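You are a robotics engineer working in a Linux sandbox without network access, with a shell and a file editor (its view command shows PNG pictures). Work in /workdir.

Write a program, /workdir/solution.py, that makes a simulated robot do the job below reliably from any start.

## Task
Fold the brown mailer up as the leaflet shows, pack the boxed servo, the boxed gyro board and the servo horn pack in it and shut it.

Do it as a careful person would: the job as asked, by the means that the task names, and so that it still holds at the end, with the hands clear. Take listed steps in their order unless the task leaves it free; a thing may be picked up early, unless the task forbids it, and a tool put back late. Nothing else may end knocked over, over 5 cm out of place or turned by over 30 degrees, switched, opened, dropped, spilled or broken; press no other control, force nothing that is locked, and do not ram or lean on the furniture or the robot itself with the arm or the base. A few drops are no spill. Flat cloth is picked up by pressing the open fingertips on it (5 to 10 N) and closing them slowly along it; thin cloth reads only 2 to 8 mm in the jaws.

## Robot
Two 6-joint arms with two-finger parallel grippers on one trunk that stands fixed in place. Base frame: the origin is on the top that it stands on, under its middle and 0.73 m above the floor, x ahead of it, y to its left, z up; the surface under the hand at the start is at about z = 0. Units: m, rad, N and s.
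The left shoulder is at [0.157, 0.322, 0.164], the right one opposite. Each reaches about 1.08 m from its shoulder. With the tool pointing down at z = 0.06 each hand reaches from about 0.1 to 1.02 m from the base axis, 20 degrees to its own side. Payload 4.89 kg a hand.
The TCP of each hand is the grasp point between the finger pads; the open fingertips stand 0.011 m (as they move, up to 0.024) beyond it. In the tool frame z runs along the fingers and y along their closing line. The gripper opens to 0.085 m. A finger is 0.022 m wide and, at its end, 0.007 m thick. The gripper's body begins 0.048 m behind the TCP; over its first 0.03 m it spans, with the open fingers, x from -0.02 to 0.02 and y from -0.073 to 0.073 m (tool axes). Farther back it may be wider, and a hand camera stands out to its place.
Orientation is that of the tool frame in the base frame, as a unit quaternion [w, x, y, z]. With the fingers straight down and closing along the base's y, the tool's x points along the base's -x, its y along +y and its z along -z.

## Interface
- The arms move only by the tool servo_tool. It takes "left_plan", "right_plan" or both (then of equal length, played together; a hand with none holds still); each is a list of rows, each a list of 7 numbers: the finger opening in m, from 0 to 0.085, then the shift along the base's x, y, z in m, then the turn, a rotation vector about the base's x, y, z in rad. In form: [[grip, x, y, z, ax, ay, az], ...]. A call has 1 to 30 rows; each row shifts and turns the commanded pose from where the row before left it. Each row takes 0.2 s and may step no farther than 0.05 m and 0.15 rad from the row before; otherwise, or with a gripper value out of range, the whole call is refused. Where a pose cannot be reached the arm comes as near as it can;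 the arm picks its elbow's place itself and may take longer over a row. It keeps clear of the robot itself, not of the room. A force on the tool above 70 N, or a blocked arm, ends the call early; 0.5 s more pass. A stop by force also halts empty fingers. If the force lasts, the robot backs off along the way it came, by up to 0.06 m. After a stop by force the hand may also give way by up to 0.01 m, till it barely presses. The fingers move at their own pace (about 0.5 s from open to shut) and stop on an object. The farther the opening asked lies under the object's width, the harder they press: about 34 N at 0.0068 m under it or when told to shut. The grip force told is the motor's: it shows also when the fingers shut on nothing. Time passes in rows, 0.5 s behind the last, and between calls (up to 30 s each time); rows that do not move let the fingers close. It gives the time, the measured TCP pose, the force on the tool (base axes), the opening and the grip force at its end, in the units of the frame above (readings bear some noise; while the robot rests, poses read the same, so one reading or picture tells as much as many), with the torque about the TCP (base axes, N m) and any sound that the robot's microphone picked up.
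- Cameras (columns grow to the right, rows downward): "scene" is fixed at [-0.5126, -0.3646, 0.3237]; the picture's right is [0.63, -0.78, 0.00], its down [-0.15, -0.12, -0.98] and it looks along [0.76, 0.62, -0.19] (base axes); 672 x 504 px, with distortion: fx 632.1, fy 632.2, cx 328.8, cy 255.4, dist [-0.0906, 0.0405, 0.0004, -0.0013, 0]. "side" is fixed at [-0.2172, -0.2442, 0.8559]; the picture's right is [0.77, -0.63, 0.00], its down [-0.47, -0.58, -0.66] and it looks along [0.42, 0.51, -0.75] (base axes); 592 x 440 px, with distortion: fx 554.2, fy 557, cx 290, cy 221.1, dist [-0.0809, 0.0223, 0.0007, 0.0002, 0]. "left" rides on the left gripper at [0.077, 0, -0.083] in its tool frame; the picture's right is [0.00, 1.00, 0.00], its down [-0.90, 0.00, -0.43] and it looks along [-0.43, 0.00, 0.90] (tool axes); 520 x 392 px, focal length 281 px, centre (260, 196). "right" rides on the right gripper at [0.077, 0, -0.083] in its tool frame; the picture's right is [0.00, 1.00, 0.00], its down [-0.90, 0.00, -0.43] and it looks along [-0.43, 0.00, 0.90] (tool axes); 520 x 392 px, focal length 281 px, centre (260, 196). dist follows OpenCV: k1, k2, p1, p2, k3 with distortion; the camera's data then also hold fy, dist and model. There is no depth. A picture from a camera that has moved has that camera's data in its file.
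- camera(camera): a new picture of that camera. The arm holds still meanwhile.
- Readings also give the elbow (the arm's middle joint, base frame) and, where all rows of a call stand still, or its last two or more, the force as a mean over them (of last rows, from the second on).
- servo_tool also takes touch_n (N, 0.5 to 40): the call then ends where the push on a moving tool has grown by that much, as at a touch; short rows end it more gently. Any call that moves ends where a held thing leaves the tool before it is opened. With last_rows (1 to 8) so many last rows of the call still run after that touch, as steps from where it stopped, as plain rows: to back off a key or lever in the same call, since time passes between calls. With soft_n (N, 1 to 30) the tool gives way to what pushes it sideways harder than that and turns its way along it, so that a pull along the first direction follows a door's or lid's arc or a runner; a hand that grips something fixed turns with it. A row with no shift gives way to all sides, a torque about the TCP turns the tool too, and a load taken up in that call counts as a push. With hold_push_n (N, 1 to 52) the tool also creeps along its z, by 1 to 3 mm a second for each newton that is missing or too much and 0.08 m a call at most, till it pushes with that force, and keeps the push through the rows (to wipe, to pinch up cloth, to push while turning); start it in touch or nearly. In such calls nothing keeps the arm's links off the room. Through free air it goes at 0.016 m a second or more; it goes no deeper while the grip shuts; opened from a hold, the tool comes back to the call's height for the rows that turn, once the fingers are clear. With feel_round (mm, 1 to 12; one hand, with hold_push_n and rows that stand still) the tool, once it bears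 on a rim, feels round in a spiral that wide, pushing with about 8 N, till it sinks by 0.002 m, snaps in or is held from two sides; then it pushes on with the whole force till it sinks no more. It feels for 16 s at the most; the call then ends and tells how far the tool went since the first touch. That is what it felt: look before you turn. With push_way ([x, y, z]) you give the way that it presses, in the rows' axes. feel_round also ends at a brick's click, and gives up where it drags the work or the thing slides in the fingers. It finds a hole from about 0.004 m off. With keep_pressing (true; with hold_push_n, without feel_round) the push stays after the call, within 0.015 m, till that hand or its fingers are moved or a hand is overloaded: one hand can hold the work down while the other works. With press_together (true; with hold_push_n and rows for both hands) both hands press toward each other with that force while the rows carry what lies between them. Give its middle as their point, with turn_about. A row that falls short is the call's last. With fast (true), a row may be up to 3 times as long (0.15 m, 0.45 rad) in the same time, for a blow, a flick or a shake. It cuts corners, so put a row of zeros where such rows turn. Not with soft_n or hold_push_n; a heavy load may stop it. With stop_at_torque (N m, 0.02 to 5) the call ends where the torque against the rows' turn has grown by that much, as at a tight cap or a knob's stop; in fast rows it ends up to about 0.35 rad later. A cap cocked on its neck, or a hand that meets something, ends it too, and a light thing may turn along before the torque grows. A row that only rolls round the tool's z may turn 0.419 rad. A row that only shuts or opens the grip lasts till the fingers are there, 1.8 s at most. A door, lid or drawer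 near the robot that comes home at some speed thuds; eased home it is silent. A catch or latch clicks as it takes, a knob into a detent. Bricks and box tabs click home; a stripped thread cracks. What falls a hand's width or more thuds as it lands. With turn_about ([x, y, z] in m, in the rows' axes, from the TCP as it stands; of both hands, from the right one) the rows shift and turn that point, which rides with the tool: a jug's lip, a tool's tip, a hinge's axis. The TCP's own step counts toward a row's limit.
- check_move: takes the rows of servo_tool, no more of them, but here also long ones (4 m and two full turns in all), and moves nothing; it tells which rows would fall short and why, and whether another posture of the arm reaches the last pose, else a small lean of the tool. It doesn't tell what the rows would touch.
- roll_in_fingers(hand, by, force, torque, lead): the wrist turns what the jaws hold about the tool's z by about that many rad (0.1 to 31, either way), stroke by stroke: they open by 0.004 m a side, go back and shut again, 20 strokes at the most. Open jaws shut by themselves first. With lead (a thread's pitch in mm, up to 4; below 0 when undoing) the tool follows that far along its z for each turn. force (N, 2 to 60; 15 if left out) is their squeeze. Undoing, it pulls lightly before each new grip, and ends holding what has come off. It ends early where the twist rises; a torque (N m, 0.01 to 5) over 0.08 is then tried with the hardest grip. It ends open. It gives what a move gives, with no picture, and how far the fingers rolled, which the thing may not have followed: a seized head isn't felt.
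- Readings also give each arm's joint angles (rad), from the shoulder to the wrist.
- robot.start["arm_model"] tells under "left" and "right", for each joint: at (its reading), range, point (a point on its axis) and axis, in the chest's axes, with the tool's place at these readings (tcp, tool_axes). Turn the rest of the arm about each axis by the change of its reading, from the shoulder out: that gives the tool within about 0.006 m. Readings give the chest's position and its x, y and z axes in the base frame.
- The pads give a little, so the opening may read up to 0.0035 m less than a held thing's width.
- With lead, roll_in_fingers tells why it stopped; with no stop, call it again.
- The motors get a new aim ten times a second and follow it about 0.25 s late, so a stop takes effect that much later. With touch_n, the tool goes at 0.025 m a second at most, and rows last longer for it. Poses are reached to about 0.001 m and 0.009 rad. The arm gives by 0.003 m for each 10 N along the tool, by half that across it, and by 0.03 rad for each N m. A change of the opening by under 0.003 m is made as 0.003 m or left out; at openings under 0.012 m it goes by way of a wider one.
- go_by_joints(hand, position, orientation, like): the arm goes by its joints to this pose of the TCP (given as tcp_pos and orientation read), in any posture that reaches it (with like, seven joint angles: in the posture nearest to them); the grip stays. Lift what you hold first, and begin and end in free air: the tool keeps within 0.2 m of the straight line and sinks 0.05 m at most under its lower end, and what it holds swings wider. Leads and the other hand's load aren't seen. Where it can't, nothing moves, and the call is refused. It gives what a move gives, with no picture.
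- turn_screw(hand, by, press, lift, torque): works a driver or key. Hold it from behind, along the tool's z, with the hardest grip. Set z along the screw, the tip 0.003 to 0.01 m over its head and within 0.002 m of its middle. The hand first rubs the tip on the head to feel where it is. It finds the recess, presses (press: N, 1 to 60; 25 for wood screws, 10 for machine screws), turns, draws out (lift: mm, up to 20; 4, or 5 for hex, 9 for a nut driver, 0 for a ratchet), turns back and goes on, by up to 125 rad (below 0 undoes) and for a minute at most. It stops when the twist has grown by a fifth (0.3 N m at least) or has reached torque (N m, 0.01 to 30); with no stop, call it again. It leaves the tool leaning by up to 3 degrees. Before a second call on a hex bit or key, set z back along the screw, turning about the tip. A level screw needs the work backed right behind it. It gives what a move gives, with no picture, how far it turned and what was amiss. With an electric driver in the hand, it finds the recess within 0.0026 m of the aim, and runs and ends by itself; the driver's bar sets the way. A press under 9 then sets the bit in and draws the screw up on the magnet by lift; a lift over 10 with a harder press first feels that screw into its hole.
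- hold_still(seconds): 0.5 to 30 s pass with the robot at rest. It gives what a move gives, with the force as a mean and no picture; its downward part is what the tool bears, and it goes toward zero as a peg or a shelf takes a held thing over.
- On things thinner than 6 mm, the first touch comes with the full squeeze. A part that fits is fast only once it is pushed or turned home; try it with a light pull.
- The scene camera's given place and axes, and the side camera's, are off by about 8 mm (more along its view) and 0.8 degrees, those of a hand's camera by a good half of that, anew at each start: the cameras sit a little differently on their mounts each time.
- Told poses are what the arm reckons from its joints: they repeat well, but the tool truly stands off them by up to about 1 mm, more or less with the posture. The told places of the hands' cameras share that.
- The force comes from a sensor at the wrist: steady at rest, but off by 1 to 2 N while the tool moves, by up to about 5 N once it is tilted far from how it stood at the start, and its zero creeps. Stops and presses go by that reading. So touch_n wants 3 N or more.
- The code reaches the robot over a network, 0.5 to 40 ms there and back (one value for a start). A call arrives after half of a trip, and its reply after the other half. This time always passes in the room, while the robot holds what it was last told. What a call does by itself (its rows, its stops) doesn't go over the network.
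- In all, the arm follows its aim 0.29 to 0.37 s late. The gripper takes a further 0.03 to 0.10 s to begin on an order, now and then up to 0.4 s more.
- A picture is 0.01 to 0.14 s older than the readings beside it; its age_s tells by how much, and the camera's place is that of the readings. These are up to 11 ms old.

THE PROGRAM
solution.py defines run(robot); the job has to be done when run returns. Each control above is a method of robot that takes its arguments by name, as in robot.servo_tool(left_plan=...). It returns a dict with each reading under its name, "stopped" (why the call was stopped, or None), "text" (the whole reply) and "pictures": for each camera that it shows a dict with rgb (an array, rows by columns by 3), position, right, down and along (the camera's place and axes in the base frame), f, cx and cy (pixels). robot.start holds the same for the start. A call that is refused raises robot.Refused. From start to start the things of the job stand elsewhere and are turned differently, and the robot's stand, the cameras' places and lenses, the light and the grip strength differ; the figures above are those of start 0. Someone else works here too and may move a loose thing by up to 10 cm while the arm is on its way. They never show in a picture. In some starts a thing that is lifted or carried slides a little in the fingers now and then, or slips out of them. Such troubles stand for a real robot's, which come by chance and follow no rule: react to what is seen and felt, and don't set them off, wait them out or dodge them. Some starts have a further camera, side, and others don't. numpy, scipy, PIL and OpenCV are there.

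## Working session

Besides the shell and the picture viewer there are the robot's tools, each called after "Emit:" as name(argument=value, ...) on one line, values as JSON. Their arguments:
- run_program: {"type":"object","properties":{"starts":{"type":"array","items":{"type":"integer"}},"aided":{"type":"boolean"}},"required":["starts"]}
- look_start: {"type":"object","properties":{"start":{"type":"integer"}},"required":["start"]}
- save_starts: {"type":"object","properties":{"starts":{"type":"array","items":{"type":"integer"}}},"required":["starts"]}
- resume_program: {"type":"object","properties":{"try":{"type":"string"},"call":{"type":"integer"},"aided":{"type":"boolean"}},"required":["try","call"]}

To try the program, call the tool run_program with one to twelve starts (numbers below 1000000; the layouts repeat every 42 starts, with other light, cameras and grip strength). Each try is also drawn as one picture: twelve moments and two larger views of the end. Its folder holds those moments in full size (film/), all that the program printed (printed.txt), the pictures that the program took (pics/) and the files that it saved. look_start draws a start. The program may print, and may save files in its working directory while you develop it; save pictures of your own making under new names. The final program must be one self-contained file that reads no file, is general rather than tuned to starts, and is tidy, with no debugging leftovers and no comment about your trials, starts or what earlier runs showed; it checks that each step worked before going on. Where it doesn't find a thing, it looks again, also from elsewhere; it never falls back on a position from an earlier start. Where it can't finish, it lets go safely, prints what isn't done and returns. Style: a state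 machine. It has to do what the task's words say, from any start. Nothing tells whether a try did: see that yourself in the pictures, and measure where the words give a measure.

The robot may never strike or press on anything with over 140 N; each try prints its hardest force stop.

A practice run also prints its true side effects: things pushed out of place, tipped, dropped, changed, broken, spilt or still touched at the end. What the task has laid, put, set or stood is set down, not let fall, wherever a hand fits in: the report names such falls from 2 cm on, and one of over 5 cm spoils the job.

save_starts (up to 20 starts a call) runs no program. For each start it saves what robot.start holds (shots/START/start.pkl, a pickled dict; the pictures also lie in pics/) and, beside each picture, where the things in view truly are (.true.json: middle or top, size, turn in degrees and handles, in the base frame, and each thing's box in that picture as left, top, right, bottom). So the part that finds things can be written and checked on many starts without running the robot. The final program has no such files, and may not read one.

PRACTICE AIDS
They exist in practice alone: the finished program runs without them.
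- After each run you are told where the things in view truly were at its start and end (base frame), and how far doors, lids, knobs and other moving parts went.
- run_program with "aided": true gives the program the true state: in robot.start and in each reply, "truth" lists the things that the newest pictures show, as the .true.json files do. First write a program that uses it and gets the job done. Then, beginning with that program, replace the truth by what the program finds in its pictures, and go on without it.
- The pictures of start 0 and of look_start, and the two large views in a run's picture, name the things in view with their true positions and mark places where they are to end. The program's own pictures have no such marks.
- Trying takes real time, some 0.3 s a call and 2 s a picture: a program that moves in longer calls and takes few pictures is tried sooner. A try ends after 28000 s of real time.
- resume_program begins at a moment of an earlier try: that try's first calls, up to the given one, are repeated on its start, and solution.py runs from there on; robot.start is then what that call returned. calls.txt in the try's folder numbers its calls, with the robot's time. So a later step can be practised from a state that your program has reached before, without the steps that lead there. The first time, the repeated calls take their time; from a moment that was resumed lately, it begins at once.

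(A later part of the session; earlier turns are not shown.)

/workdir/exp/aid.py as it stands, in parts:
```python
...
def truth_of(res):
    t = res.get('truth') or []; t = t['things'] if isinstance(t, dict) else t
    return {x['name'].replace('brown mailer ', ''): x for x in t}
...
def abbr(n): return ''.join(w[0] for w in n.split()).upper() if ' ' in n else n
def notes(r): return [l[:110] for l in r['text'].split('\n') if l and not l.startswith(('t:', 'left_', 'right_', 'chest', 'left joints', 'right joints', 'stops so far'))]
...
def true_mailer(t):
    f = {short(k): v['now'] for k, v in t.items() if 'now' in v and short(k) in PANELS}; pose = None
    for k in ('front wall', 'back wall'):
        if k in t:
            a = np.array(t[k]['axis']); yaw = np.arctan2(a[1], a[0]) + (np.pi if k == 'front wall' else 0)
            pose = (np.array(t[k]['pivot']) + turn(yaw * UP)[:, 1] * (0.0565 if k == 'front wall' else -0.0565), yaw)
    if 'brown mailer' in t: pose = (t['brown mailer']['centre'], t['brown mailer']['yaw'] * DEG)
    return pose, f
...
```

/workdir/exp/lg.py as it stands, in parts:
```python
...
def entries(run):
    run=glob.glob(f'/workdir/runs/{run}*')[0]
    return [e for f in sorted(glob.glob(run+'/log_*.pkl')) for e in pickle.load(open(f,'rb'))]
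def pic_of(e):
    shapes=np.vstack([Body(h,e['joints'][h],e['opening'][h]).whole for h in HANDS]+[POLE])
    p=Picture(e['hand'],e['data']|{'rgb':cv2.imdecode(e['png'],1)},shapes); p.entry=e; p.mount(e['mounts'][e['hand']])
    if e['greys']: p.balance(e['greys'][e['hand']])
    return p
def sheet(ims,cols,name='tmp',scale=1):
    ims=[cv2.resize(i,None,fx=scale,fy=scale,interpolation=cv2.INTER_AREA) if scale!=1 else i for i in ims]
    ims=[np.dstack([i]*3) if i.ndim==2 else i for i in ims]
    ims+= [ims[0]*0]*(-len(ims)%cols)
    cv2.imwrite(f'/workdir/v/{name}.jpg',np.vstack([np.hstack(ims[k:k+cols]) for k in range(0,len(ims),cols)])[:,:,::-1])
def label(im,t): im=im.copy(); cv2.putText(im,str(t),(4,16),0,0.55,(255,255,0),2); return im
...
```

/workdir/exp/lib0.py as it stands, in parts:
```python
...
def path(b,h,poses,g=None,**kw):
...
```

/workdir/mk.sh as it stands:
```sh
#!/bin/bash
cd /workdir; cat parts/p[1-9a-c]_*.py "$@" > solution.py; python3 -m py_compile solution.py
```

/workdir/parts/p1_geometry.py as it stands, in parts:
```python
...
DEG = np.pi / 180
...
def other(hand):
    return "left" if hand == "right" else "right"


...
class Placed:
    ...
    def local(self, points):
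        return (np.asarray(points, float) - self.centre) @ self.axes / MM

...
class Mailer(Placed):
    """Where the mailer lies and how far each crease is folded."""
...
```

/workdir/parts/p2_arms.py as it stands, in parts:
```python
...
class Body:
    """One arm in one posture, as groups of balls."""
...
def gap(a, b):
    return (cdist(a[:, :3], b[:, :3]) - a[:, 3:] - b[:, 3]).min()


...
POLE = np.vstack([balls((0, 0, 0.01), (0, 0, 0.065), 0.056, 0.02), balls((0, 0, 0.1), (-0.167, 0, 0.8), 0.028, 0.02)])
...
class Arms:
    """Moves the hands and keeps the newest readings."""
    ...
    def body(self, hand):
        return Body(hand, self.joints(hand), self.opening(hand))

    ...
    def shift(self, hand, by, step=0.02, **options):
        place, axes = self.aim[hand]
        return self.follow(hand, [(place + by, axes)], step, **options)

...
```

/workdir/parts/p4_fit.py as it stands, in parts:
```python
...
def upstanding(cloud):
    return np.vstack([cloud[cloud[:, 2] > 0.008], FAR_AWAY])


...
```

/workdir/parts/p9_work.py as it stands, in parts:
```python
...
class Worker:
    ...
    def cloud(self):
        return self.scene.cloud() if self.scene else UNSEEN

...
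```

```bash
cd /workdir; for s in 43 46; do echo "--- $s"; grep -n "" runs/060_start$s/out.txt | sed -n '/right_back/,$p' | grep -v "fit [lr]" | cut -c1-230 | head -70; done
```

```text
--- 43
38:== #262 t=858 cpu=240 19:27:04 right_back left
40:    look 0.85/560 (0.320,-0.119,135.0) err -0.1,1.0,-0.1  back=81(83)
41:== #274 t=893 cpu=242 19:28:14 roll_side left
43:    look 0.98/521 (0.320,-0.119,135.0) err -0.2,0.9,0.0  back=83(83) LI=108(90) LT=71(90)
44:== #310 t=970 cpu=246 19:30:58 lift_side right
46:    look 0.95/582 (0.319,-0.119,135.0) err -2.3,1.6,0.0  back=83(83) LT=54(90)
47:== #334 t=1052 cpu=249 19:33:11 right_back right
48:    glance (0.319,-0.132,130.0) err 7.6,-7.0,5.0  back=82(83) front=83(90) LI=65(90)
49:  the mailer is not where it was
50:== #339 t=1070 cpu=253 19:33:33 recover
51:    look 0.73/639 (0.319,-0.132,130.0) err -0.8,0.6,0.0  back=82(83) front=83(90) LBE=86(92) LI=65(90) LO=52(90) LT=42(90)
52:== #346 t=1089 cpu=262 19:33:59 right_back right
53:    carried to (0.360,-0.120,120.0) #353
55:    look 0.88/595 (0.361,-0.121,120.0) err -1.7,0.6,-0.3  back=86(87) LI=68(90) LO=52(90) LT=43(90)
56:== #371 t=1168 cpu=268 19:35:51 roll_side right
58:    #389 t=1207.0 ['heard: click, click']
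59:    look 0.90/497 (0.361,-0.121,120.0) err -1.0,0.7,-0.4  back=88(89) LI=68(90) LO=52(90) LT=43(90)
60:== #401 t=1235 cpu=272 19:37:31 pack servo horn pack
61:    parked  pack (0.200,-0.600,332.0) #417
62:== #417 t=1290 cpu=276 19:38:15 pack servo horn pack
63:    glance (0.358,-0.123,118.0) err -0.7,-2.9,1.6  back=88(89) LI=64(90)
64:  the mailer is not where it was
65:== #421 t=1309 cpu=282 19:38:37 recover
66:    poor fit 0.70/558 of 3 pictures
67:    poor fit 0.70/558 of 3 pictures
68:    look 0.70/558 (0.358,-0.123,118.0) err -6.9,1.4,0.0  back=88(89) LI=64(90) LO=50(90) LT=41(90)
69:== #428 t=1326 cpu=295 19:39:04 pack servo horn pack
70:    carried to (0.320,-0.080,75.0) #435
72:    look 0.79/664 (0.323,-0.070,75.0) err -1.7,-0.3,0.2  back=88(89) LI=64(90) LT=41(90)
73:== #460 t=1442 cpu=300 19:40:44 pack boxed gyro board
75:    look 0.81/666 (0.323,-0.071,75.0) err -0.9,0.3,0.2  back=88(89) LI=63(90) LT=40(90)
76:== #483 t=1510 cpu=303 19:41:52 pack boxed servo
78:    look 0.80/657 (0.323,-0.071,75.0) err -1.2,0.1,0.1  back=88(89) LI=63(90) LT=40(90)
79:== #505 t=1575 cpu=306 19:42:59 fold_wing right
81:    look 0.88/497 (0.323,-0.071,75.0) err -0.9,-0.9,-0.2  back=90(89) LI=63(90) LO=41(90) LT=40(90)
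82:== #523 t=1635 cpu=308 19:44:52 fold_wing left
83:    carried to (0.360,-0.040,105.0) #533
85:    poor fit 0.66/563 of 3 pictures
86:    poor fit 0.66/563 of 3 pictures
87:    look 0.66/563 (0.360,-0.039,105.0) err 2.3,0.2,-0.4 tilt 2 back=91(89) lid=10(2)
88:== #549 t=1709 cpu=326 19:47:05 bend_flap
89:    glance (0.360,-0.039,105.0) err 2.3,0.2,-0.4  
91:    poor fit 0.65/515 of 3 pictures
92:    poor fit 0.70/524 of 3 pictures
93:    look 0.70/524 (0.361,-0.039,105.0) err -1.4,1.9,-0.3  back=86(89) flap=80(88)
94:== #570 t=1772 cpu=339 19:48:51 fold_wing left
95:    #571 t=1785.1 ['stopped in row 4 (left hand): the held thing left the tool; the commanded pose is now the measured one']
97:    poor fit 0.70/488 of 3 pictures
98:    poor fit 0.70/488 of 3 pictures
99:    look 0.70/488 (0.359,-0.040,105.0) err -0.2,0.9,-0.4  back=90(89) flap=79(87)
100:== #589 t=1839 cpu=349 19:50:34 shut_lid
101:    glance (0.361,-0.038,103.0) err -1.7,3.3,1.6  back=90(89) flap=64(87) LI=72(90) LO=51(90) LT=46(90)
102:  the mailer is not where it was
103:== #594 t=1859 cpu=350 19:50:54 recover
104:    look 0.73/611 (0.361,-0.038,103.0) err -0.5,0.8,0.2  back=90(89) LI=72(90) LO=51(90) LT=46(90)
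105:== #600 t=1876 cpu=356 19:51:12 shut_lid
107:    #607 t=1904.9 ['stopped in row 28 (right hand): the held thing left the tool; the commanded pose is now the measured one']
108:    #608 t=1908.2 ['stopped in row 9 (left hand): the held thing left the tool; the commanded pose is now the measured one']
109:    #610 PRESS  at 74 N
110:    #610 t=1913.1 ['stopped in row 15 (left hand): the force on the tool passed its limit at 74 N (the readings are from after the']
111:  the left hand was stopped
112:== #610 t=1913 cpu=357 19:51:52 recover
113:    #611 t=1916.3 ['stopped in row 12 (right hand): the held thing left the tool; the commanded pose is now the measured one']
114:    poor fit 0.05/617 of 3 pictures
115:    poor fit 0.05/585 of 3 pictures
116:    poor fit 0.03/1110 of 5 pictures
117:    poor fit 0.05/921 of 5 pictures
118:    look 0.05/921 (0.330,0.374,176.0) err -59.0,409.5,-72.8 tilt 16 back=88(89) flap=125(65) LBE=83(92) LI=73(90) LW=71(88) lid=-5(-0)
119:  the mailer does not look as it should
120:== #626 t=1973 cpu=390 19:53:51 recover
--- 46
51:== #317 t=1025 cpu=287 19:30:37 right_back left
53:    look 0.88/633 (0.280,0.001,255.0) err 1.5,-0.8,0.0  back=83(84) RW=5(0)
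54:== #329 t=1055 cpu=291 19:31:49 roll_side left
56:    look 0.96/491 (0.280,0.001,255.0) err 1.9,-1.3,0.2  back=83(84) LI=102(90) LT=77(90) RW=5(0)
57:== #366 t=1130 cpu=295 19:34:09 lift_side right
58:    carried to (0.280,0.040,285.0) #377
60:    look 0.95/649 (0.280,0.042,285.0) err 0.5,-0.2,-0.4  back=83(84) LI=102(90) LT=77(90)
61:== #397 t=1232 cpu=308 19:36:23 right_back right
63:    look 0.93/561 (0.280,0.042,285.0) err 1.4,-0.9,0.0  back=91(91) LI=103(90) LT=76(90)
64:== #410 t=1265 cpu=311 19:37:11 roll_side right
66:    #439 t=1360.5 ['stopped in row 4 (right hand): the held thing left the tool; the commanded pose is now the measured one']
67:    poor fit 0.71/612 of 3 pictures
68:    look 0.81/588 (0.282,0.038,285.0) err -3.7,-2.1,-0.5 tilt 3 back=83(83) LI=104(90) LT=76(90) RI=52(64)
69:== #447 t=1380 cpu=323 19:40:04 right_back right
71:    look 0.81/589 (0.282,0.038,285.0) err -3.0,-1.1,-0.8 tilt 3 back=83(85) LI=104(90) LT=76(90) RI=54(64)
72:== #460 t=1422 cpu=326 19:41:11 roll_side right
74:    #485 t=1469.8 ['heard: click, click']
75:    look 0.96/482 (0.281,0.041,285.0) err 0.9,-0.5,-0.4  back=88(88) LI=104(90) LT=75(90) RI=99(90)
76:== #497 t=1497 cpu=331 19:43:28 pack servo horn pack
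78:    look 0.95/667 (0.282,0.039,285.0) err 1.2,-0.4,-0.1  back=88(88) LT=75(90) RI=99(90) RT=80(90) RW=77(84)
79:== #523 t=1572 cpu=336 19:44:45 pack boxed gyro board
81:    look 0.91/677 (0.282,0.039,285.0) err 0.5,-0.7,-0.2  back=88(88) LT=75(90) RI=99(90) RT=80(90) RW=77(84)
82:== #546 t=1637 cpu=340 19:45:47 pack boxed servo
84:    look 0.90/724 (0.282,0.039,285.0) err 0.1,-1.5,-0.2  back=88(88) LI=104(90) LT=75(90) RI=99(90) RT=80(90) RW=77(84)
85:== #569 t=1704 cpu=347 19:46:50 fold_wing left
86:    carried to (0.280,0.040,270.0) #578
88:    look 0.96/512 (0.280,0.039,270.0) err 0.9,-1.4,-0.2  back=90(88) LI=104(90) RI=99(90) RT=80(90) RW=76(84)
89:== #598 t=1786 cpu=353 19:48:55 bend_flap
90:    carried to (0.320,0.040,255.0) #610
92:    look 0.97/492 (0.320,0.042,255.0) err 0.7,-1.2,0.2  back=88(88) LT=75(90) RI=99(90) RT=80(90) RW=76(84)
93:== #629 t=1877 cpu=365 19:50:27 shut_lid
95:    #632 t=1894.4 ['stopped in row 30 (right hand): the held thing left the tool; the commanded pose is now the measured one']
96:    #634 PRESS  at 76 N
97:    #634 t=1901.2 ['stopped in row 16 (left hand): the force on the tool passed its limit at 76 N (the readings are from after the']
98:  the left hand was stopped
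99:== #634 t=1901 cpu=366 19:50:55 recover
100:    #635 t=1903.0 ['stopped in row 5 (left hand): the held thing left the tool; the commanded pose is now the measured one']
101:    #637 t=1912.3 ['heard: thud, thud, thud, thud']
102:    poor fit 0.00/535 of 3 pictures
103:    poor fit 0.01/413 of 3 pictures
104:    poor fit 0.00/989 of 5 pictures
105:    poor fit 0.04/810 of 5 pictures
106:    look 0.04/810 (0.923,0.081,315.0) err -399.5,-455.2,-59.8  
107:  the mailer does not look as it should
108:== #652 t=1965 cpu=408 19:52:22 recover
109:    poor fit 0.00/641 of 3 pictures
110:    poor fit 0.00/555 of 3 pictures
111:    poor fit 0.00/1064 of 5 pictures
112:    poor fit 0.00/873 of 5 pictures
113:    look 0.00/873 (0.923,0.081,315.0) err -399.5,-455.2,-59.8  
114:  the mailer does not look as it should
115:== #664 t=2033 cpu=444 19:53:35 recover
116:    poor fit 0.00/655 of 3 pictures
117:    poor fit 0.00/591 of 3 pictures
118:    poor fit 0.00/1082 of 5 pictures
119:    poor fit 0.00/868 of 5 pictures
120:    look 0.00/868 (0.923,0.081,315.0) err -399.5,-455.2,-59.8  
121:  the mailer does not look as it should
122:== #676 t=2092 cpu=476 19:54:41 recover
123:    poor fit 0.00/642 of 3 pictures
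124:    poor fit 0.00/531 of 3 pictures
125:    poor fit 0.00/1066 of 5 pictures
126:    poor fit 0.00/865 of 5 pictures
127:    look 0.00/865 (0.923,0.081,315.0) err -399.5,-455.2,-59.8  
128:  the mailer does not look as it should
129:== #688 t=2146 cpu=509 19:55:48 recover
130:    poor fit 0.00/652 of 3 pictures
131:    poor fit 0.00/559 of 3 pictures
132:    poor fit 0.00/1069 of 5 pictures
133:    poor fit 0.00/867 of 5 pictures
```

```bash
cd /workdir; echo "--- 73"; grep -n "" runs/060_start73/out.txt | sed -n '/press_back/,/right_back/p' | cut -c1-230 | head -60; echo "--- 65"; grep -n "" runs/060_start65/out.txt | grep -v "poor fit" | cut -c1-200 | head -75
```

```text
--- 73
29:== #168 t=535 cpu=174 19:17:19 press_back
30:    fit l0 hold 5 room 12 #173
31:    look 0.85/635 (0.279,-0.284,347.0) err 1.1,-0.0,-0.0  back=86(87) RBE=-10(-18)
32:  the left hand did not get to its place
33:== #185 t=598 cpu=176 19:18:25 recover
34:    look 0.84/609 (0.279,-0.284,347.0) err 2.4,-0.6,0.2  back=86(86) LBE=-10(-15) RBE=-10(-16)
35:== #194 t=620 cpu=187 19:19:08 press_back
36:    fit l0 hold 5 room 12 #199
37:    look 0.84/609 (0.280,-0.284,347.0) err 1.4,-0.8,0.2  back=89(87)
38:  the left hand did not get to its place
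39:== #210 t=678 cpu=189 19:20:11 recover
40:    look 0.89/635 (0.280,-0.284,347.0) err 2.3,-0.7,0.5  back=88(89)
41:== #219 t=699 cpu=201 19:20:53 press_back
42:    fit l0 hold 5 room 12 #224
43:    look 0.89/635 (0.281,-0.284,347.0) err 1.3,-0.9,0.5  back=90(87)
44:  the left hand did not get to its place
45:== #236 t=761 cpu=203 19:21:53 recover
46:    look 0.90/645 (0.281,-0.283,348.0) err 1.8,-1.3,-0.2  back=89(90)
47:== #245 t=783 cpu=217 19:22:35 press_back
48:    fit r0 hold 5 room 10 #251
49:    look 0.94/549 (0.282,-0.285,348.0) err -1.5,0.6,-0.2  back=91(91)
50:== #265 t=863 cpu=225 19:24:04 fold_ear right back
51:    carried to (0.320,-0.200,30.0) #275
52:    fit l2 hold 2 room 12 #281
53:    look 0.85/642 (0.320,-0.200,30.0) err -0.5,-1.1,0.1  back=78(77)
54:== #294 t=981 cpu=265 19:27:30 fold_ear right front
55:    fit l1 hold 2 room 11 #294
56:    look 0.86/639 (0.320,-0.200,30.0) err -0.9,-1.1,0.1  back=78(77)
57:== #307 t=1025 cpu=269 19:28:49 fold_ear left back
58:    carried to (0.400,-0.240,90.0) #318
59:    fit r3 hold 0 room 14 #322
60:    look 0.90/692 (0.400,-0.240,90.0) err 0.7,-0.9,0.3  back=78(78)
61:== #335 t=1126 cpu=293 19:31:46 fold_ear left front
62:    fit r1 hold 0 room 12 #335
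63:    look 0.91/688 (0.400,-0.240,90.0) err 0.9,-1.2,0.4  back=79(78)
64:== #348 t=1174 cpu=297 19:33:09 lift_side left
65:    fit r0 hold 0 room 14 #348
66:    look 0.93/598 (0.400,-0.240,90.0) err 0.5,-1.4,0.3  back=80(79)
67:== #365 t=1236 cpu=301 19:35:02 right_back left
--- 65
1:== #0 t=0 cpu=0 18:56:14 search
2:    survey (0.271,-0.088,123.0) err 0.0,1.3,0.3  
3:    table [-0.05 -0.52  0.47  0.8 ] obstacles 3933 [-0.26 -0.28  0.   -0.06  0.2   0.22] {' pack': (2, 2), 'board': (2, -2), 'servo': (0, -2)}
4:== #40 t=75 cpu=106 19:06:24 raise_front
5:    fit l1 hold 5 room 14 #47
6:    #55 t=156.8 ['stopped in row 7 (left hand): the held thing left the tool; the commanded pose is now the measured one']
7:    look 0.98/867 (0.271,-0.088,123.0) err -0.0,-0.3,0.3  
8:== #69 t=196 cpu=112 19:08:22 raise_back
9:    parked board (0.240,0.560,38.0) #84
10:    parked servo (0.400,-0.440,47.0) #96
11:    carried to (0.280,0.000,195.0) #104
12:    fit r0 hold 2 room 10 #110
13:    look 0.89/692 (0.280,0.003,194.0) err 0.9,0.3,-0.3  back=44(45)
14:== #127 t=406 cpu=161 19:14:26 raise_back
15:    fit r0 hold 2 room 14 #127
16:    look 0.89/611 (0.280,0.003,194.0) err 1.4,0.1,-0.3  back=70(71)
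17:== #142 t=462 cpu=165 19:15:44 press_back
18:    fit r0 hold 2 room 14 #142
19:    look 0.90/594 (0.280,0.003,193.0) err -0.0,-0.1,0.5  back=86(87)
20:== #156 t=512 cpu=174 19:17:19 fold_ear left back
21:    carried to (0.240,0.000,195.0) #167
22:    #172 PRESS  press of base, trunk or arm so far: 46 N
23:    fit l3 hold 0 room 7 #173
26:    look 0.59/568 (0.240,0.001,195.0) err -3.3,0.1,-0.6 tilt 12 back=62(76) front=78(90) LO=-0(5) lid=42(0) RBE=-6(-13)
27:== #186 t=607 cpu=201 19:20:09 fold_ear left back
28:    glance (0.242,0.004,195.0) err -0.6,2.4,-0.6  
29:    carried to (0.240,-0.040,210.0) #197
30:    fit l3 hold 0 room 14 #203
31:    look 0.74/579 (0.239,-0.041,210.0) err -2.4,0.5,-0.0 tilt 1 back=67(74) lid=19(0) RBE=-8(-13) RO=1(5)
32:== #217 t=719 cpu=211 19:22:38 fold_ear left front
33:    fit l0 hold 0 room 14 #217
35:    look 0.83/595 (0.239,-0.041,210.0) err -1.2,2.2,0.6 tilt 1 back=72(76) lid=19(12)
36:== #231 t=767 cpu=229 19:24:17 fold_ear right back
37:    parked  pack (0.360,0.560,332.1) #245
38:    glance (0.239,-0.041,210.0) err -1.2,2.2,0.6  
39:    carried to (0.320,0.080,270.0) #253
40:    fit r0 hold 0 room 14 #258
41:    look 0.78/568 (0.321,0.079,270.0) err 1.5,-0.4,-0.0 tilt 1 back=68(72) LW=80(84) lid=21(12) RBE=89(94)
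42:== #272 t=922 cpu=266 19:28:24 fold_ear right front
43:    fit r0 hold 0 room 14 #272
44:    look 0.85/598 (0.321,0.079,270.0) err 0.8,-0.7,0.0 tilt 1 back=68(69) LW=80(84) lid=21(12) RBE=89(94)
45:== #285 t=963 cpu=269 19:29:55 lift_side right
46:    fit r0 hold 0 room 10 #285
47:    look 0.87/607 (0.321,0.079,270.0) err 0.1,-0.8,-0.0  back=68(69) LW=80(84) lid=20(12) RBE=89(94)
48:== #301 t=1018 cpu=274 19:31:50 right_back right
49:    fit r0 hold 0 room 9 #301
50:    look 0.81/558 (0.321,0.079,270.0) err 1.0,-0.9,0.0  back=76(79) LW=80(84) lid=20(12) RBE=89(94)
51:== #315 t=1056 cpu=277 19:32:54 roll_side right
52:    fit r0 hold 0 room 14 #315
53:    #344 t=1149.2 ['hardest press of base, trunk or arm so far: 46 N', 'stopped in row 4 (right hand): the held thing left the tool; the commanded pose is now the measured one']
54:    look 0.78/572 (0.321,0.079,270.0) err -2.0,-0.3,0.2 tilt 1 back=70(71) LW=80(84) lid=20(12) RI=37(66)
55:== #352 t=1167 cpu=282 19:35:54 right_back right
56:    fit r0 hold 0 room 9 #352
57:    look 0.76/508 (0.321,0.079,270.0) err 0.2,-0.7,0.2 tilt 1 back=69(75) LW=80(84) lid=22(12) RI=39(66)
58:== #365 t=1201 cpu=286 19:36:39 roll_side right
59:    fit r0 hold 0 room 14 #365
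60:    #394 t=1270.7 ['hardest press of base, trunk or arm so far: 46 N', 'stopped in row 10 (right hand): the held thing left the tool; the commanded pose is now the measured one']
61:    #395 t=1273.0 ['hardest press of base, trunk or arm so far: 46 N', 'stopped in row 9 (left hand): the held thing left the tool; the commanded pose is now the measured one']
66:    look 0.12/600 (0.237,-0.171,35.0) err 211.5,156.8,-124.8  back=76(75) LBE=86(91) LW=79(84) lid=21(12) RBE=82(94) RI=-6(67) RO=37(50) RT=-24(43) RW=50(-0)
67:  the mailer does not look as it should
68:== #409 t=1328 cpu=340 19:39:50 recover
73:    look 0.38/763 (0.237,-0.171,35.0) err 211.5,156.8,-124.8  back=76(75) front=69(88) LW=79(84) lid=21(12) RBE=82(94) RI=-6(67) RO=37(50) RT=-24(43) RW=50(-0)
74:  the mailer does not look as it should
75:== #421 t=1416 cpu=443 19:42:40 recover
80:    look 0.27/844 (0.237,-0.171,35.0) err 211.5,156.8,-124.8  back=76(75) front=69(88) LW=79(84) lid=21(12) RBE=82(94) RI=-6(67) RO=37(50) RT=-24(43) RW=50(-0)
81:  the mailer does not look as it should
82:== #433 t=1502 cpu=532 19:45:15 recover
87:    look 0.28/812 (0.237,-0.171,35.0) err 211.5,156.8,-124.8  back=76(75) front=69(88) LW=79(84) lid=21(12) RBE=82(94) RI=-6(67) RO=37(50) RT=-24(43) RW=50(-0)
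88:  the mailer does not look as it should
89:== #445 t=1589 cpu=622 19:47:42 recover
94:    look 0.48/803 (0.237,-0.171,35.0) err 211.5,156.8,-124.8  back=76(75) front=69(88) LW=79(84) lid=21(12) RBE=82(94) RI=-6(67) RO=37(50) RT=-24(43) RW=50(-0)
95:  the mailer does not look as it should
96:== #457 t=1676 cpu=711 19:50:10 recover
101:    look 0.50/836 (0.237,-0.171,35.0) err 211.5,156.8,-124.8  back=76(75) front=69(88) LW=79(84) lid=21(12) RBE=82(94) RI=-6(67) RO=37(50) RT=-24(43) RW=50(-0)
102:  the mailer does not look as it should
```

```bash
cd /workdir; export OMP_NUM_THREADS=1; sed -n '165,188p' runs/060_start65/calls.txt | cut -c1-200; python3 exp/lg.py 060_start65 150 190 | cut -c1-200; python3 exp/lg.py 060_start65 150 190 pics; cat exp/sv.py | head -60
```

```text
165 544.1 s servo_tool
166 545.6 s servo_tool
167 547.1 s servo_tool
168 553.7 s servo_tool
169 560.9 s servo_tool
170 562.7 s servo_tool
171 562.7 s camera
172 564.6 s servo_tool
173 565.9 s servo_tool
174 572.0 s servo_tool
175 573.6 s servo_tool
176 580.3 s servo_tool
177 586.8 s hold_still
178 589.3 s servo_tool
179 590.8 s servo_tool
180 595.1 s servo_tool
181 595.1 s camera
182 598.3 s servo_tool
183 598.3 s camera
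184 605.5 s servo_tool
185 606.9 s servo_tool
186 607.0 s camera
187 629.8 s servo_tool
188 631.3 s servo_tool
152 ('press_back',) look (0.280,0.003,193.0) back=86 front=85 LBE=-11 LFE=-11 lid=1 RFE=-11
154 ('press_back',) look (0.280,0.003,193.0) back=86 front=85 LBE=-11 LFE=-11 lid=1 RFE=-11
156 ('press_back',) look (0.280,0.003,193.0) back=86 front=85 LBE=-11 LFE=-11 lid=1 RFE=-11
162 ('fold_ear', 'left', 'back') glance (0.280,0.004,194.0) back=86 front=85 LBE=-11 LFE=-11 lid=1 RFE=-11
171 ('fold_ear', 'left', 'back') glance (0.240,0.000,195.0) back=83 front=86 LFE=-11 lid=1 RBE=-11 RFE=-11
181 ('fold_ear', 'left', 'back') look (0.240,0.001,194.0) back=62 front=78 LFE=-11 lid=43 RFE=-11
183 ('fold_ear', 'left', 'back') look (0.240,0.001,194.0) back=62 front=78 LFE=-11 lid=42 RFE=-11
186 ('fold_ear', 'left', 'back') look (0.240,0.001,195.0) back=62 front=78 LFE=-11 lid=42 RFE=-11
import sys,glob,pickle; sys.path[:0]=['/workdir','/workdir/exp']
from draw import *
def load_scene(path):
    d=pickle.load(open(path,'rb')); b,o,m,parts=d['scene']
    S=Scene(b,o,Mailer(*m)); S.parts={n:Part(n,*v) for n,v in parts.items()}; return S
class Big(Map):
    def __init__(s,k,title):
        s.k=k; s.im=np.full((int(1.0*k),int(1.9*k),3),255,np.uint8); cv2.putText(s.im,title,(3,12),0,0.4,(0,0,0))
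        for p,r in ((foot_of('left'),0.075),(foot_of('right'),0.075),(np.zeros(3),0.056)): cv2.circle(s.im,tuple(s.px(p)),int(r*k),(120,120,120),1)
    def px(s,p): p=np.asarray(p); return np.int32(np.stack([(0.9-p[...,1])*s.k,(0.6-p[...,0])*s.k],-1))
def draw_scene(S,title,k=260):
    M=Big(k,title); o=S.obstacles[:-1]; o=o[np.argsort(o[:,2])]
    col=cv2.applyColorMap(np.uint8(np.clip(o[:,2]/0.3,0,1)*255)[:,None],cv2.COLORMAP_JET)[:,0]
    for p,c in zip(M.px(o),col): cv2.circle(M.im,tuple(p),1,c.tolist(),-1)
    M.mailer(S.mailer); M.rect(S.low,S.high)
    for p in S.parts.values(): M.part(p)
    return M
if __name__=='__main__':
    save([draw_scene(load_scene(sorted(glob.glob(r+'/state_*.pkl'))[1]),r) for r in sys.argv[1:]],3,'sv')
```

View /workdir/v/tmp.jpg

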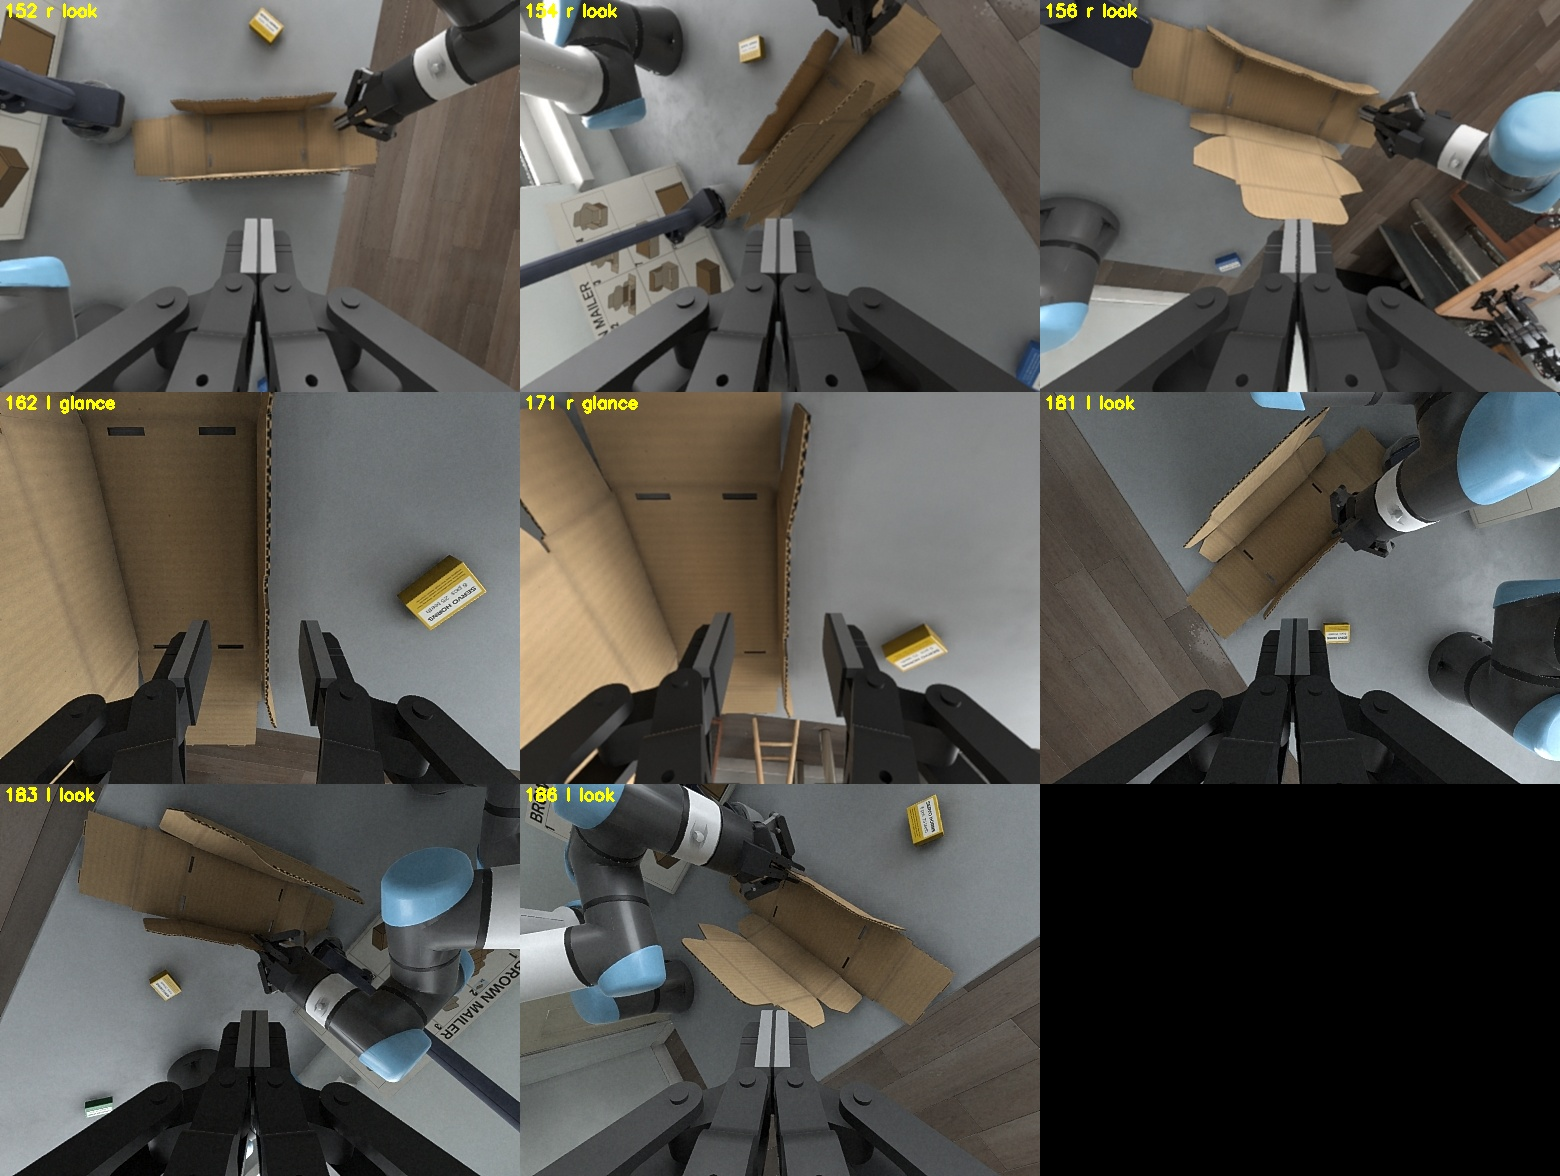

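```bash
cd /workdir; export OMP_NUM_THREADS=1; cat > /tmp/c65.py <<'E'
import sys; sys.path[:0]=['/workdir','/workdir/exp']
from lg import *
E=[e for e in entries('060_start65') if e['n'] in (171,181)]
f=dict(back=86,front=85)
m=Mailer((0.240,0.0),195*DEG,f)
for e in E:
    j=e['joints']['right']; b=Body('right',j,0.04); print(e['n'],j,'tcp',m.local(b.place))
    for n in ('upper','fore','wrist','hand'):
        s=getattr(b,n); c=upstanding(m.cloud()); d=cdist(s[:,:3],c)-s[:,3:]; i,k=np.unravel_index(d.argmin(),d.shape)
        print('  ',n,round(d.min()*1000),i,'ball',np.round(m.local(s[i,:3])),'card',np.round(m.local(c[k])), 'pole',round(gap(s,POLE)*1000))
E
python3 /tmp/c65.py; grep -n "PRESS" runs/060*/out.txt | cut -c1-160; grep -h "hardest" runs/060_start65/printed.txt | head
```

```text
171 [1.183 0.03  2.21  2.402 1.777 0.909] tcp [ 73.3404 -55.9792 127.9844]
   upper 262 6 ball [337. 318. 164.] card [135.  67. 148.] pole 266
   fore 84 18 ball [ 94. 100. 346.] card [ 63.  72. 228.] pole 188
   wrist 84 0 ball [ 79. 112. 346.] card [ 57.  72. 229.] pole 64
   hand 45 27 ball [ 75. -80. 108.] card [ 80. -62.  63.] pole 29
181 [1.15  0.19  2.271 2.628 1.772 0.88 ] tcp [ 55.7206 -55.6961  59.4927]
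   upper 259 6 ball [335. 316. 164.] card [135.  67. 148.] pole 221
   fore 19 18 ball [ 82. 101. 277.] card [ 68.  72. 226.] pole 184
   wrist 18 1 ball [ 85.  98. 277.] card [ 68.  72. 226.] pole 60
   hand 13 21 ball [ 49. -79.  64.] card [ 50. -62.  63.] pole 22
runs/060_start43/out.txt:109:    #610 PRESS  at 74 N
runs/060_start46/out.txt:96:    #634 PRESS  at 76 N
runs/060_start65/out.txt:22:    #172 PRESS  press of base, trunk or arm so far: 46 N
runs/060_start68/out.txt:33:    #142 PRESS  at 70 N
```

```bash
cd /workdir; export OMP_NUM_THREADS=1; sed -n 1,91p parts/p5_pictures.py | grep -n "def \|class " ; cat > /tmp/c65.py <<'E'
import sys; sys.path[:0]=['/workdir','/workdir/exp']
from lg import *
E=[e for e in entries('060_start65') if e['n'] in (181,183,186,154)]
ims=[]
for e in E:
    p=pic_of(e); im=cv2.resize(cv2.imdecode(e['png'],1),None,fx=1.6,fy=1.6,interpolation=cv2.INTER_CUBIC); h=other(e['hand'])
    b=Body(h,e['joints'][h],e['opening'][h]); d=e['data']; R=np.array([d['right'],d['down'],d['along']]); mask=np.zeros(im.shape[:2],np.uint8)
    rng=np.random.default_rng(0); u=rng.normal(size=(400,3)); u/=np.linalg.norm(u,axis=1)[:,None]
    for s in b.arm:
        q=(s[:3]+s[3]*u-d['position'])@R.T
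        if q[:,2].min()<0.03: continue
        px=(q[:,:2]/q[:,2:]*d['f']+[d['cx'],d['cy']])*1.6
        cv2.fillConvexPoly(mask,cv2.convexHull(np.int32(px)),255)
    c,_=cv2.findContours(mask,cv2.RETR_LIST,cv2.CHAIN_APPROX_NONE); cv2.drawContours(im,c,-1,(255,0,0),1); ims.append(label(im,e['n']))
sheet(ims,2)
E
python3 /tmp/c65.py
```

```text
11:def camera_pose(pose):
15:def unblocked(eye, points, shapes):
26:def in_view(camera, points, shapes):
31:def view_poses(target, distance, slants):
42:class Picture:
45:    def __init__(self, hand, data, shapes):
59:    def mount(self, error):
63:    def balance(self, grey):
70:    def project(self, points):
74:    def rays(self, pixels):
78:    def ground(self, pixels, height=0.0):
82:    def shows(self, pixels):
86:def sample(image, pixels, way=cv2.INTER_LINEAR):
```

View /workdir/v/tmp.jpg

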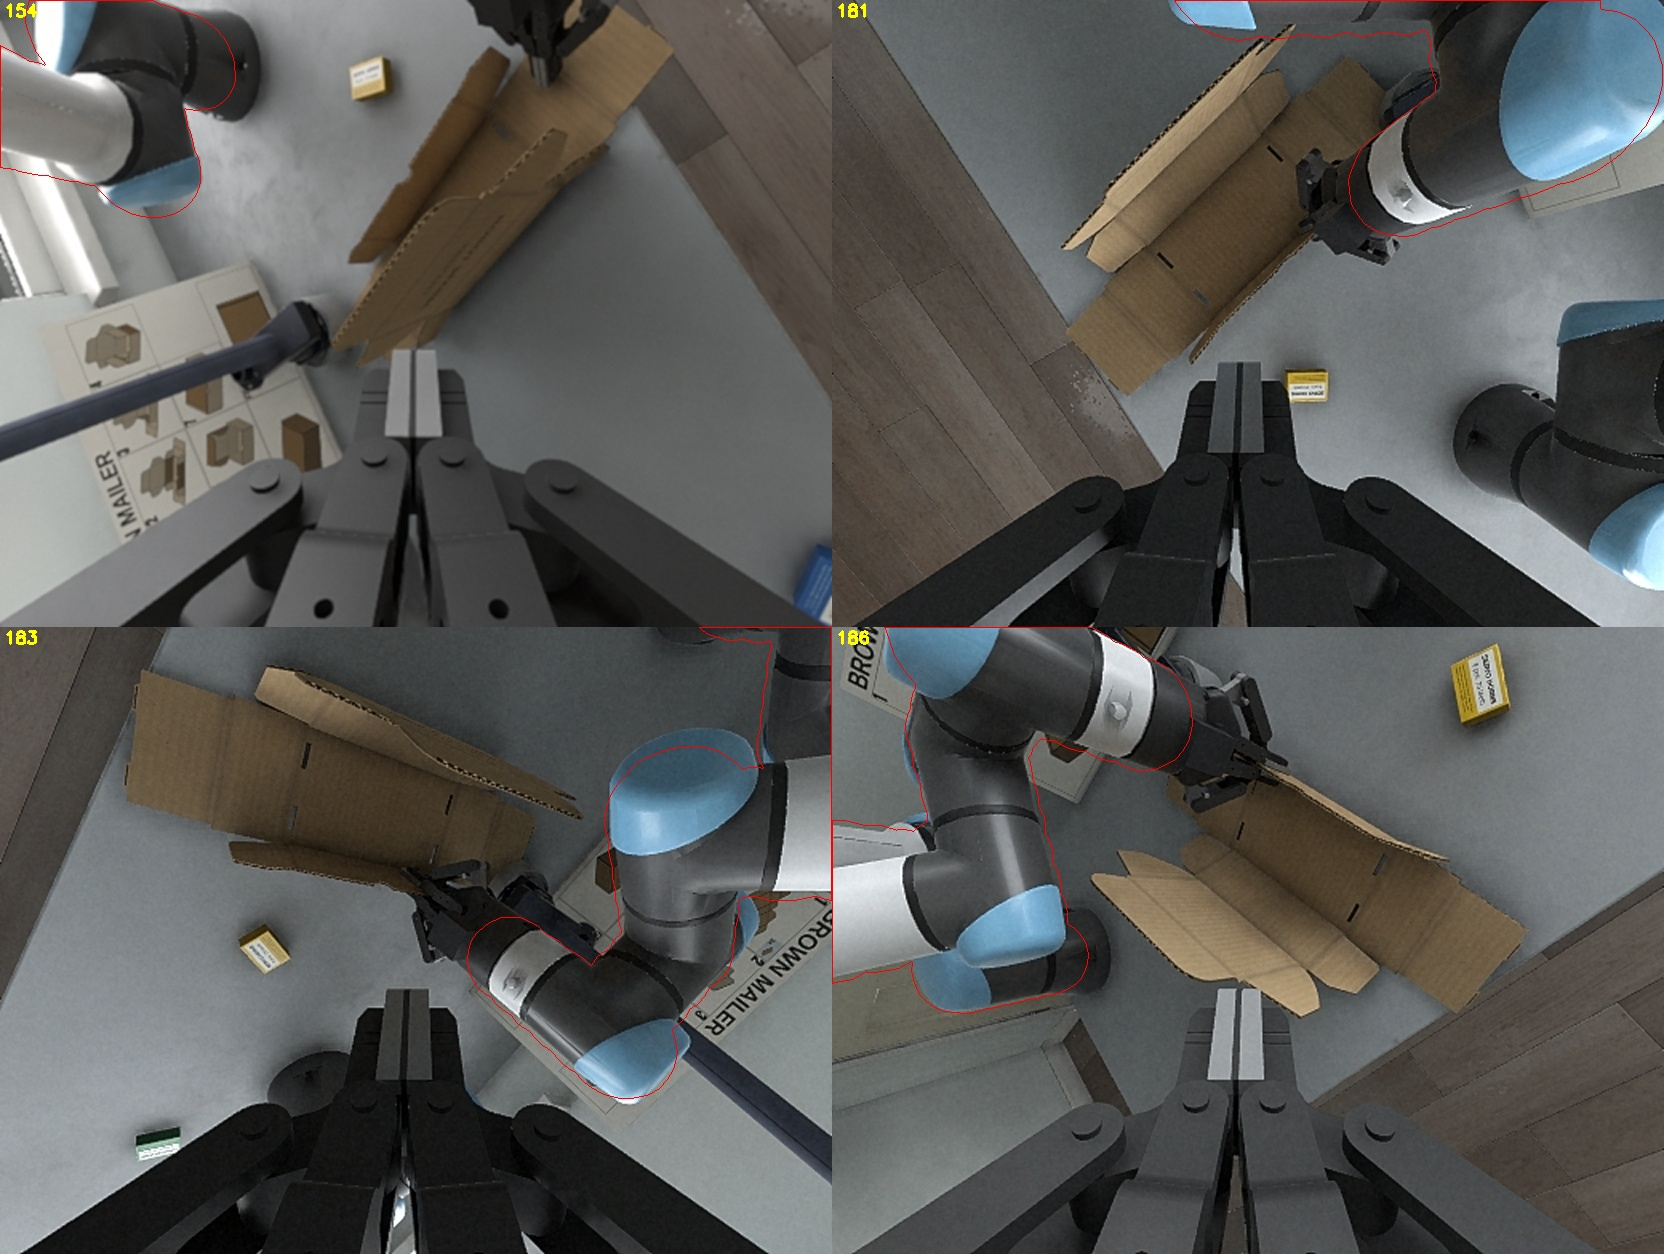

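```bash
cd /workdir; cat > /tmp/e1.py <<'E'
def dev_run(robot):
    arms=Arms(robot); arms.grip['right']=0.04
    for k in range(18):
        r=robot.camera(camera='scene'); t=truth_of(r); pose,f=true_mailer(t)
        m=Mailer(*pose,f) if pose else None
        b=arms.body('right'); s=b.arm; c=upstanding(m.cloud()); d=cdist(s[:,:3],c)-s[:,3:]; i,j=np.unravel_index(d.argmin(),d.shape)
        print(' ',k,'gap',round(d.min()*1000),i,np.round(m.local(s[i,:3])),np.round(m.local(c[j])),{abbr(a):round(v) for a,v in f.items() if abs(v)>2},t.get('brown mailer',{}).get('tilt'),[l[-30:] for l in notes(arms.reading) if 'hardest' in l])
        if k in (11,13,15,17): cv2.imwrite(f'p{k}.png',r['pictures']['scene']['rgb'][:,:,::-1])
        arms.shift('right',(0.02 if k<2 else 0.003)*arms.aim['right'][1][:,2])
def run(robot): dev_run(robot)
E
./mk.sh exp/aid.py /tmp/e1.py
```

```text
(no output)
```

Emit:
resume_program(try="060_start65", call=171, aided=true)

```text
start 65: the program ran to its end; ended at 580 s after 36 calls; force stops 0; side effects: pk mailer is still touched; pk mailer flap is still touched; picture: runs/061_start65/film.png
truly, at the start (base frame, m): brown mailer middle [0.271, -0.088, 0.002], turned 123.0 degrees; boxed servo middle [0.241, -0.355, 0.01], turned -131.0 degrees; brown mailer inside top [0.267, -0.09, 0.003], turned 123.0 degrees; boxed gyro board middle [0.056, 0.094, 0.009], turned 40.0 degrees; servo horn pack middle [0.261, 0.208, 0.009], turned -30.0 degrees; brown mailer front wall middle [0.344, -0.04, 0.002], turned to 0.0 degrees (shut 90.0, open 0.0); brown mailer left front ear middle [0.406, -0.137, 0.002], turned to -0.0 degrees (shut 90.0, open 0.0); brown mailer right front ear middle [0.28, 0.055, 0.002],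 turned to -0.0 degrees (shut 90.0, open 0.0); brown mailer left inner wall middle [0.377, -0.251, 0.002], turned to 0.0 degrees (shut 90.0, open 0.0); brown mailer left wall top middle [0.358, -0.222, 0.002], turned to 0.0 degrees (shut 90.0, open 0.0); brown mailer left outer wall middle [0.339, -0.193, 0.002], turned to -0.0 degrees (shut 90.0, open 0.0); brown mailer right outer wall middle [0.202, 0.016, 0.002], turned to -0.0 degrees (shut 90.0, open 0.0); brown mailer left back ear middle [0.261, -0.232, 0.002], turned to 0.0 degrees (shut 90.0, open 0.0); brown mailer right wall top middle [0.183, 0.045, 0.002], turned to 0.0 degrees (shut 90.0, open 0.0)
truly, at the end (base frame, m): brown mailer middle [0.243, 0.0, 0.011], turned -165.0 degrees; boxed servo middle [0.398, -0.444, 0.01], turned -133.0 degrees; brown mailer inside top [0.244, -0.005, 0.012], turned -165.0 degrees; boxed gyro board middle [0.239, 0.56, 0.009], turned 24.0 degrees; servo horn pack middle [0.261, 0.208, 0.009], turned -30.0 degrees; brown mailer front wall middle [0.229, 0.051, 0.052], turned to 84.6 degrees (shut 90.0, open 0.0); brown mailer right front ear middle [0.117, 0.027, 0.052], turned to -10.8 degrees (shut 90.0, open 0.0); brown mailer right outer wall middle [0.122, -0.032, 0.012], turned to 0.9 degrees (shut 90.0, open 0.0); brown mailer right wall top middle [0.088, -0.041, 0.012], turned to -0.2 degrees (shut 90.0, open 0.0); brown mailer back wall middle [0.264, -0.081, 0.018], turned to 40.8 degrees (shut 90.0, open 0.0); brown mailer right inner wall middle [0.055, -0.05, 0.013], turned to -0.0 degrees (shut 90.0, open 0.0); brown mailer right back ear middle [0.152, -0.109, 0.016], turned to -2.9 degrees (shut 90.0, open 0.0); brown mailer left front ear middle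 [0.339, 0.085, 0.052], turned to -10.8 degrees (shut 90.0, open 0.0); brown mailer right lid wing middle [0.167, -0.127, 0.089], turned to 0.1 degrees (shut 90.0, open 0.0); brown mailer lid middle [0.269, -0.101, 0.088], turned to 65.7 degrees (shut 90.0, open 0.0); brown mailer left outer wall middle [0.364, 0.031, 0.012], turned to 1.8 degrees (shut 90.0, open 0.0)
truly, parts that move: brown mailer front wall turns from 90 (shut) to 0 (open) degrees: 0 at the start, 0 to 145.6 on the way, 84.6 at the end; brown mailer left front ear turns from 90 (shut) to 0 (open) degrees: -0 at the start, -25.3 to -0 on the way, -10.8 at the end; brown mailer right front ear turns from 90 (shut) to 0 (open) degrees: -0 at the start, -25.3 to -0 on the way, -10.8 at the end; brown mailer left inner wall turns from 90 (shut) to 0 (open) degrees: 0 at the start, 0 to 0.1 on the way, 0.1 at the end; brown mailer left wall top turns from 90 (shut) to 0 (open) degrees: 0 at the start, 0 to 0.9 on the way, 0.3 at the end; brown mailer left outer wall turns from 90 (shut) to 0 (open) degrees: -0 at the start, -0.8 to 2 on the way, 1.8 at the end; brown mailer right outer wall turns from 90 (shut) to 0 (open) degrees: -0 at the start, -0 to 2.1 on the way, 0.9 at the end; brown mailer left back ear turns from 90 (shut) to 0 (open) degrees: 0 at the start, -27.8 to 0.1 on the way, -11.3 at the end
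  0 gap 82 43 [ 79. 112. 346.] [ 57.  81. 229.] {'RFE': -11, 'front': 86, 'RBE': -11, 'back': 83, 'LFE': -11} 0 []
  1 gap 63 43 [ 75. 112. 326.] [ 57.  81. 229.] {'RFE': -11, 'front': 86, 'RBE': -11, 'back': 83, 'LFE': -11} 0 []
  2 gap 44 43 [ 71. 112. 306.] [ 57.  81. 229.] {'RFE': -11, 'front': 86, 'back': 83, 'RBE': -11, 'LFE': -11} 0 []
  3 gap 41 42 [ 86. 100. 303.] [ 62.  81. 227.] {'RFE': -11, 'front': 86, 'back': 83, 'RBE': -11, 'LFE': -11} 0 []
  4 gap 38 42 [ 86. 100. 300.] [ 68.  81. 226.] {'RFE': -11, 'front': 86, 'back': 83, 'RBE': -11, 'LFE': -11} 0 []
  5 gap 35 42 [ 85. 100. 297.] [ 68.  81. 226.] {'RFE': -11, 'front': 86, 'back': 83, 'RBE': -11, 'LFE': -11} 0 []
  6 gap 32 42 [ 85. 100. 294.] [ 68.  81. 226.] {'RFE': -11, 'front': 86, 'back': 83, 'RBE': -11, 'LFE': -11} 0 []
  7 gap 29 42 [ 84. 100. 291.] [ 68.  81. 226.] {'RFE': -11, 'front': 86, 'back': 83, 'RBE': -11, 'LFE': -11} 0 []
  8 gap 27 42 [ 84. 101. 288.] [ 68.  81. 226.] {'front': 85, 'RFE': -11, 'back': 83, 'RBE': -11, 'LFE': -11} 0 []
  9 gap 25 42 [ 83. 100. 287.] [ 68.  81. 226.] {'front': 85, 'RFE': -11, 'back': 83, 'RBE': -11, 'LFE': -11} 0 []
  10 gap 23 42 [ 82. 101. 285.] [ 68.  81. 226.] {'front': 85, 'RFE': -11, 'back': 83, 'RBE': -11, 'LFE': -11} 0 []
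  11 gap 28 44 [ 86.  96. 282.] [ 68.  60. 226.] {'front': 85, 'RFE': -11, 'back': 80, 'RBE': -11, 'lid': 13, 'LFE': -11} 6 ['ase, trunk or arm so far: 38 N']
  12 gap 38 45 [106.  80. 277.] [ 68.  46. 217.] {'front': 85, 'RFE': -11, 'RO': 2, 'back': 65, 'RBE': -7, 'lid': 38, 'LFE': -11} 12 ['ase, trunk or arm so far: 38 N']
  13 gap 40 45 [105.  80. 275.] [ 68.  42. 214.] {'front': 85, 'RFE': -11, 'back': 62, 'RBE': -6, 'lid': 44, 'LFE': -11} 13 ['ase, trunk or arm so far: 38 N']
  14 gap 40 45 [104.  79. 271.] [ 68.  42. 210.] {'front': 85, 'RFE': -11, 'back': 57, 'RBE': -5, 'LFE': -11, 'lid': 50} 14 ['ase, trunk or arm so far: 38 N']
  15 gap 41 45 [104.  80. 269.] [ 68.  41. 207.] {'front': 85, 'RFE': -11, 'back': 54, 'RBE': -4, 'LFE': -11, 'lid': 54} 14 ['ase, trunk or arm so far: 38 N']
  16 gap 38 45 [104.  80. 266.] [ 68.  46. 204.] {'front': 85, 'RFE': -11, 'back': 50, 'RBE': -4, 'LFE': -11, 'lid': 59} 13 ['ase, trunk or arm so far: 38 N']
  17 gap 35 45 [104.  80. 263.] [ 68.  52. 201.] {'front': 85, 'RFE': -11, 'back': 45, 'RBE': -3, 'LFE': -11, 'lid': 62} 11 ['ase, trunk or arm so far: 38 N']
```

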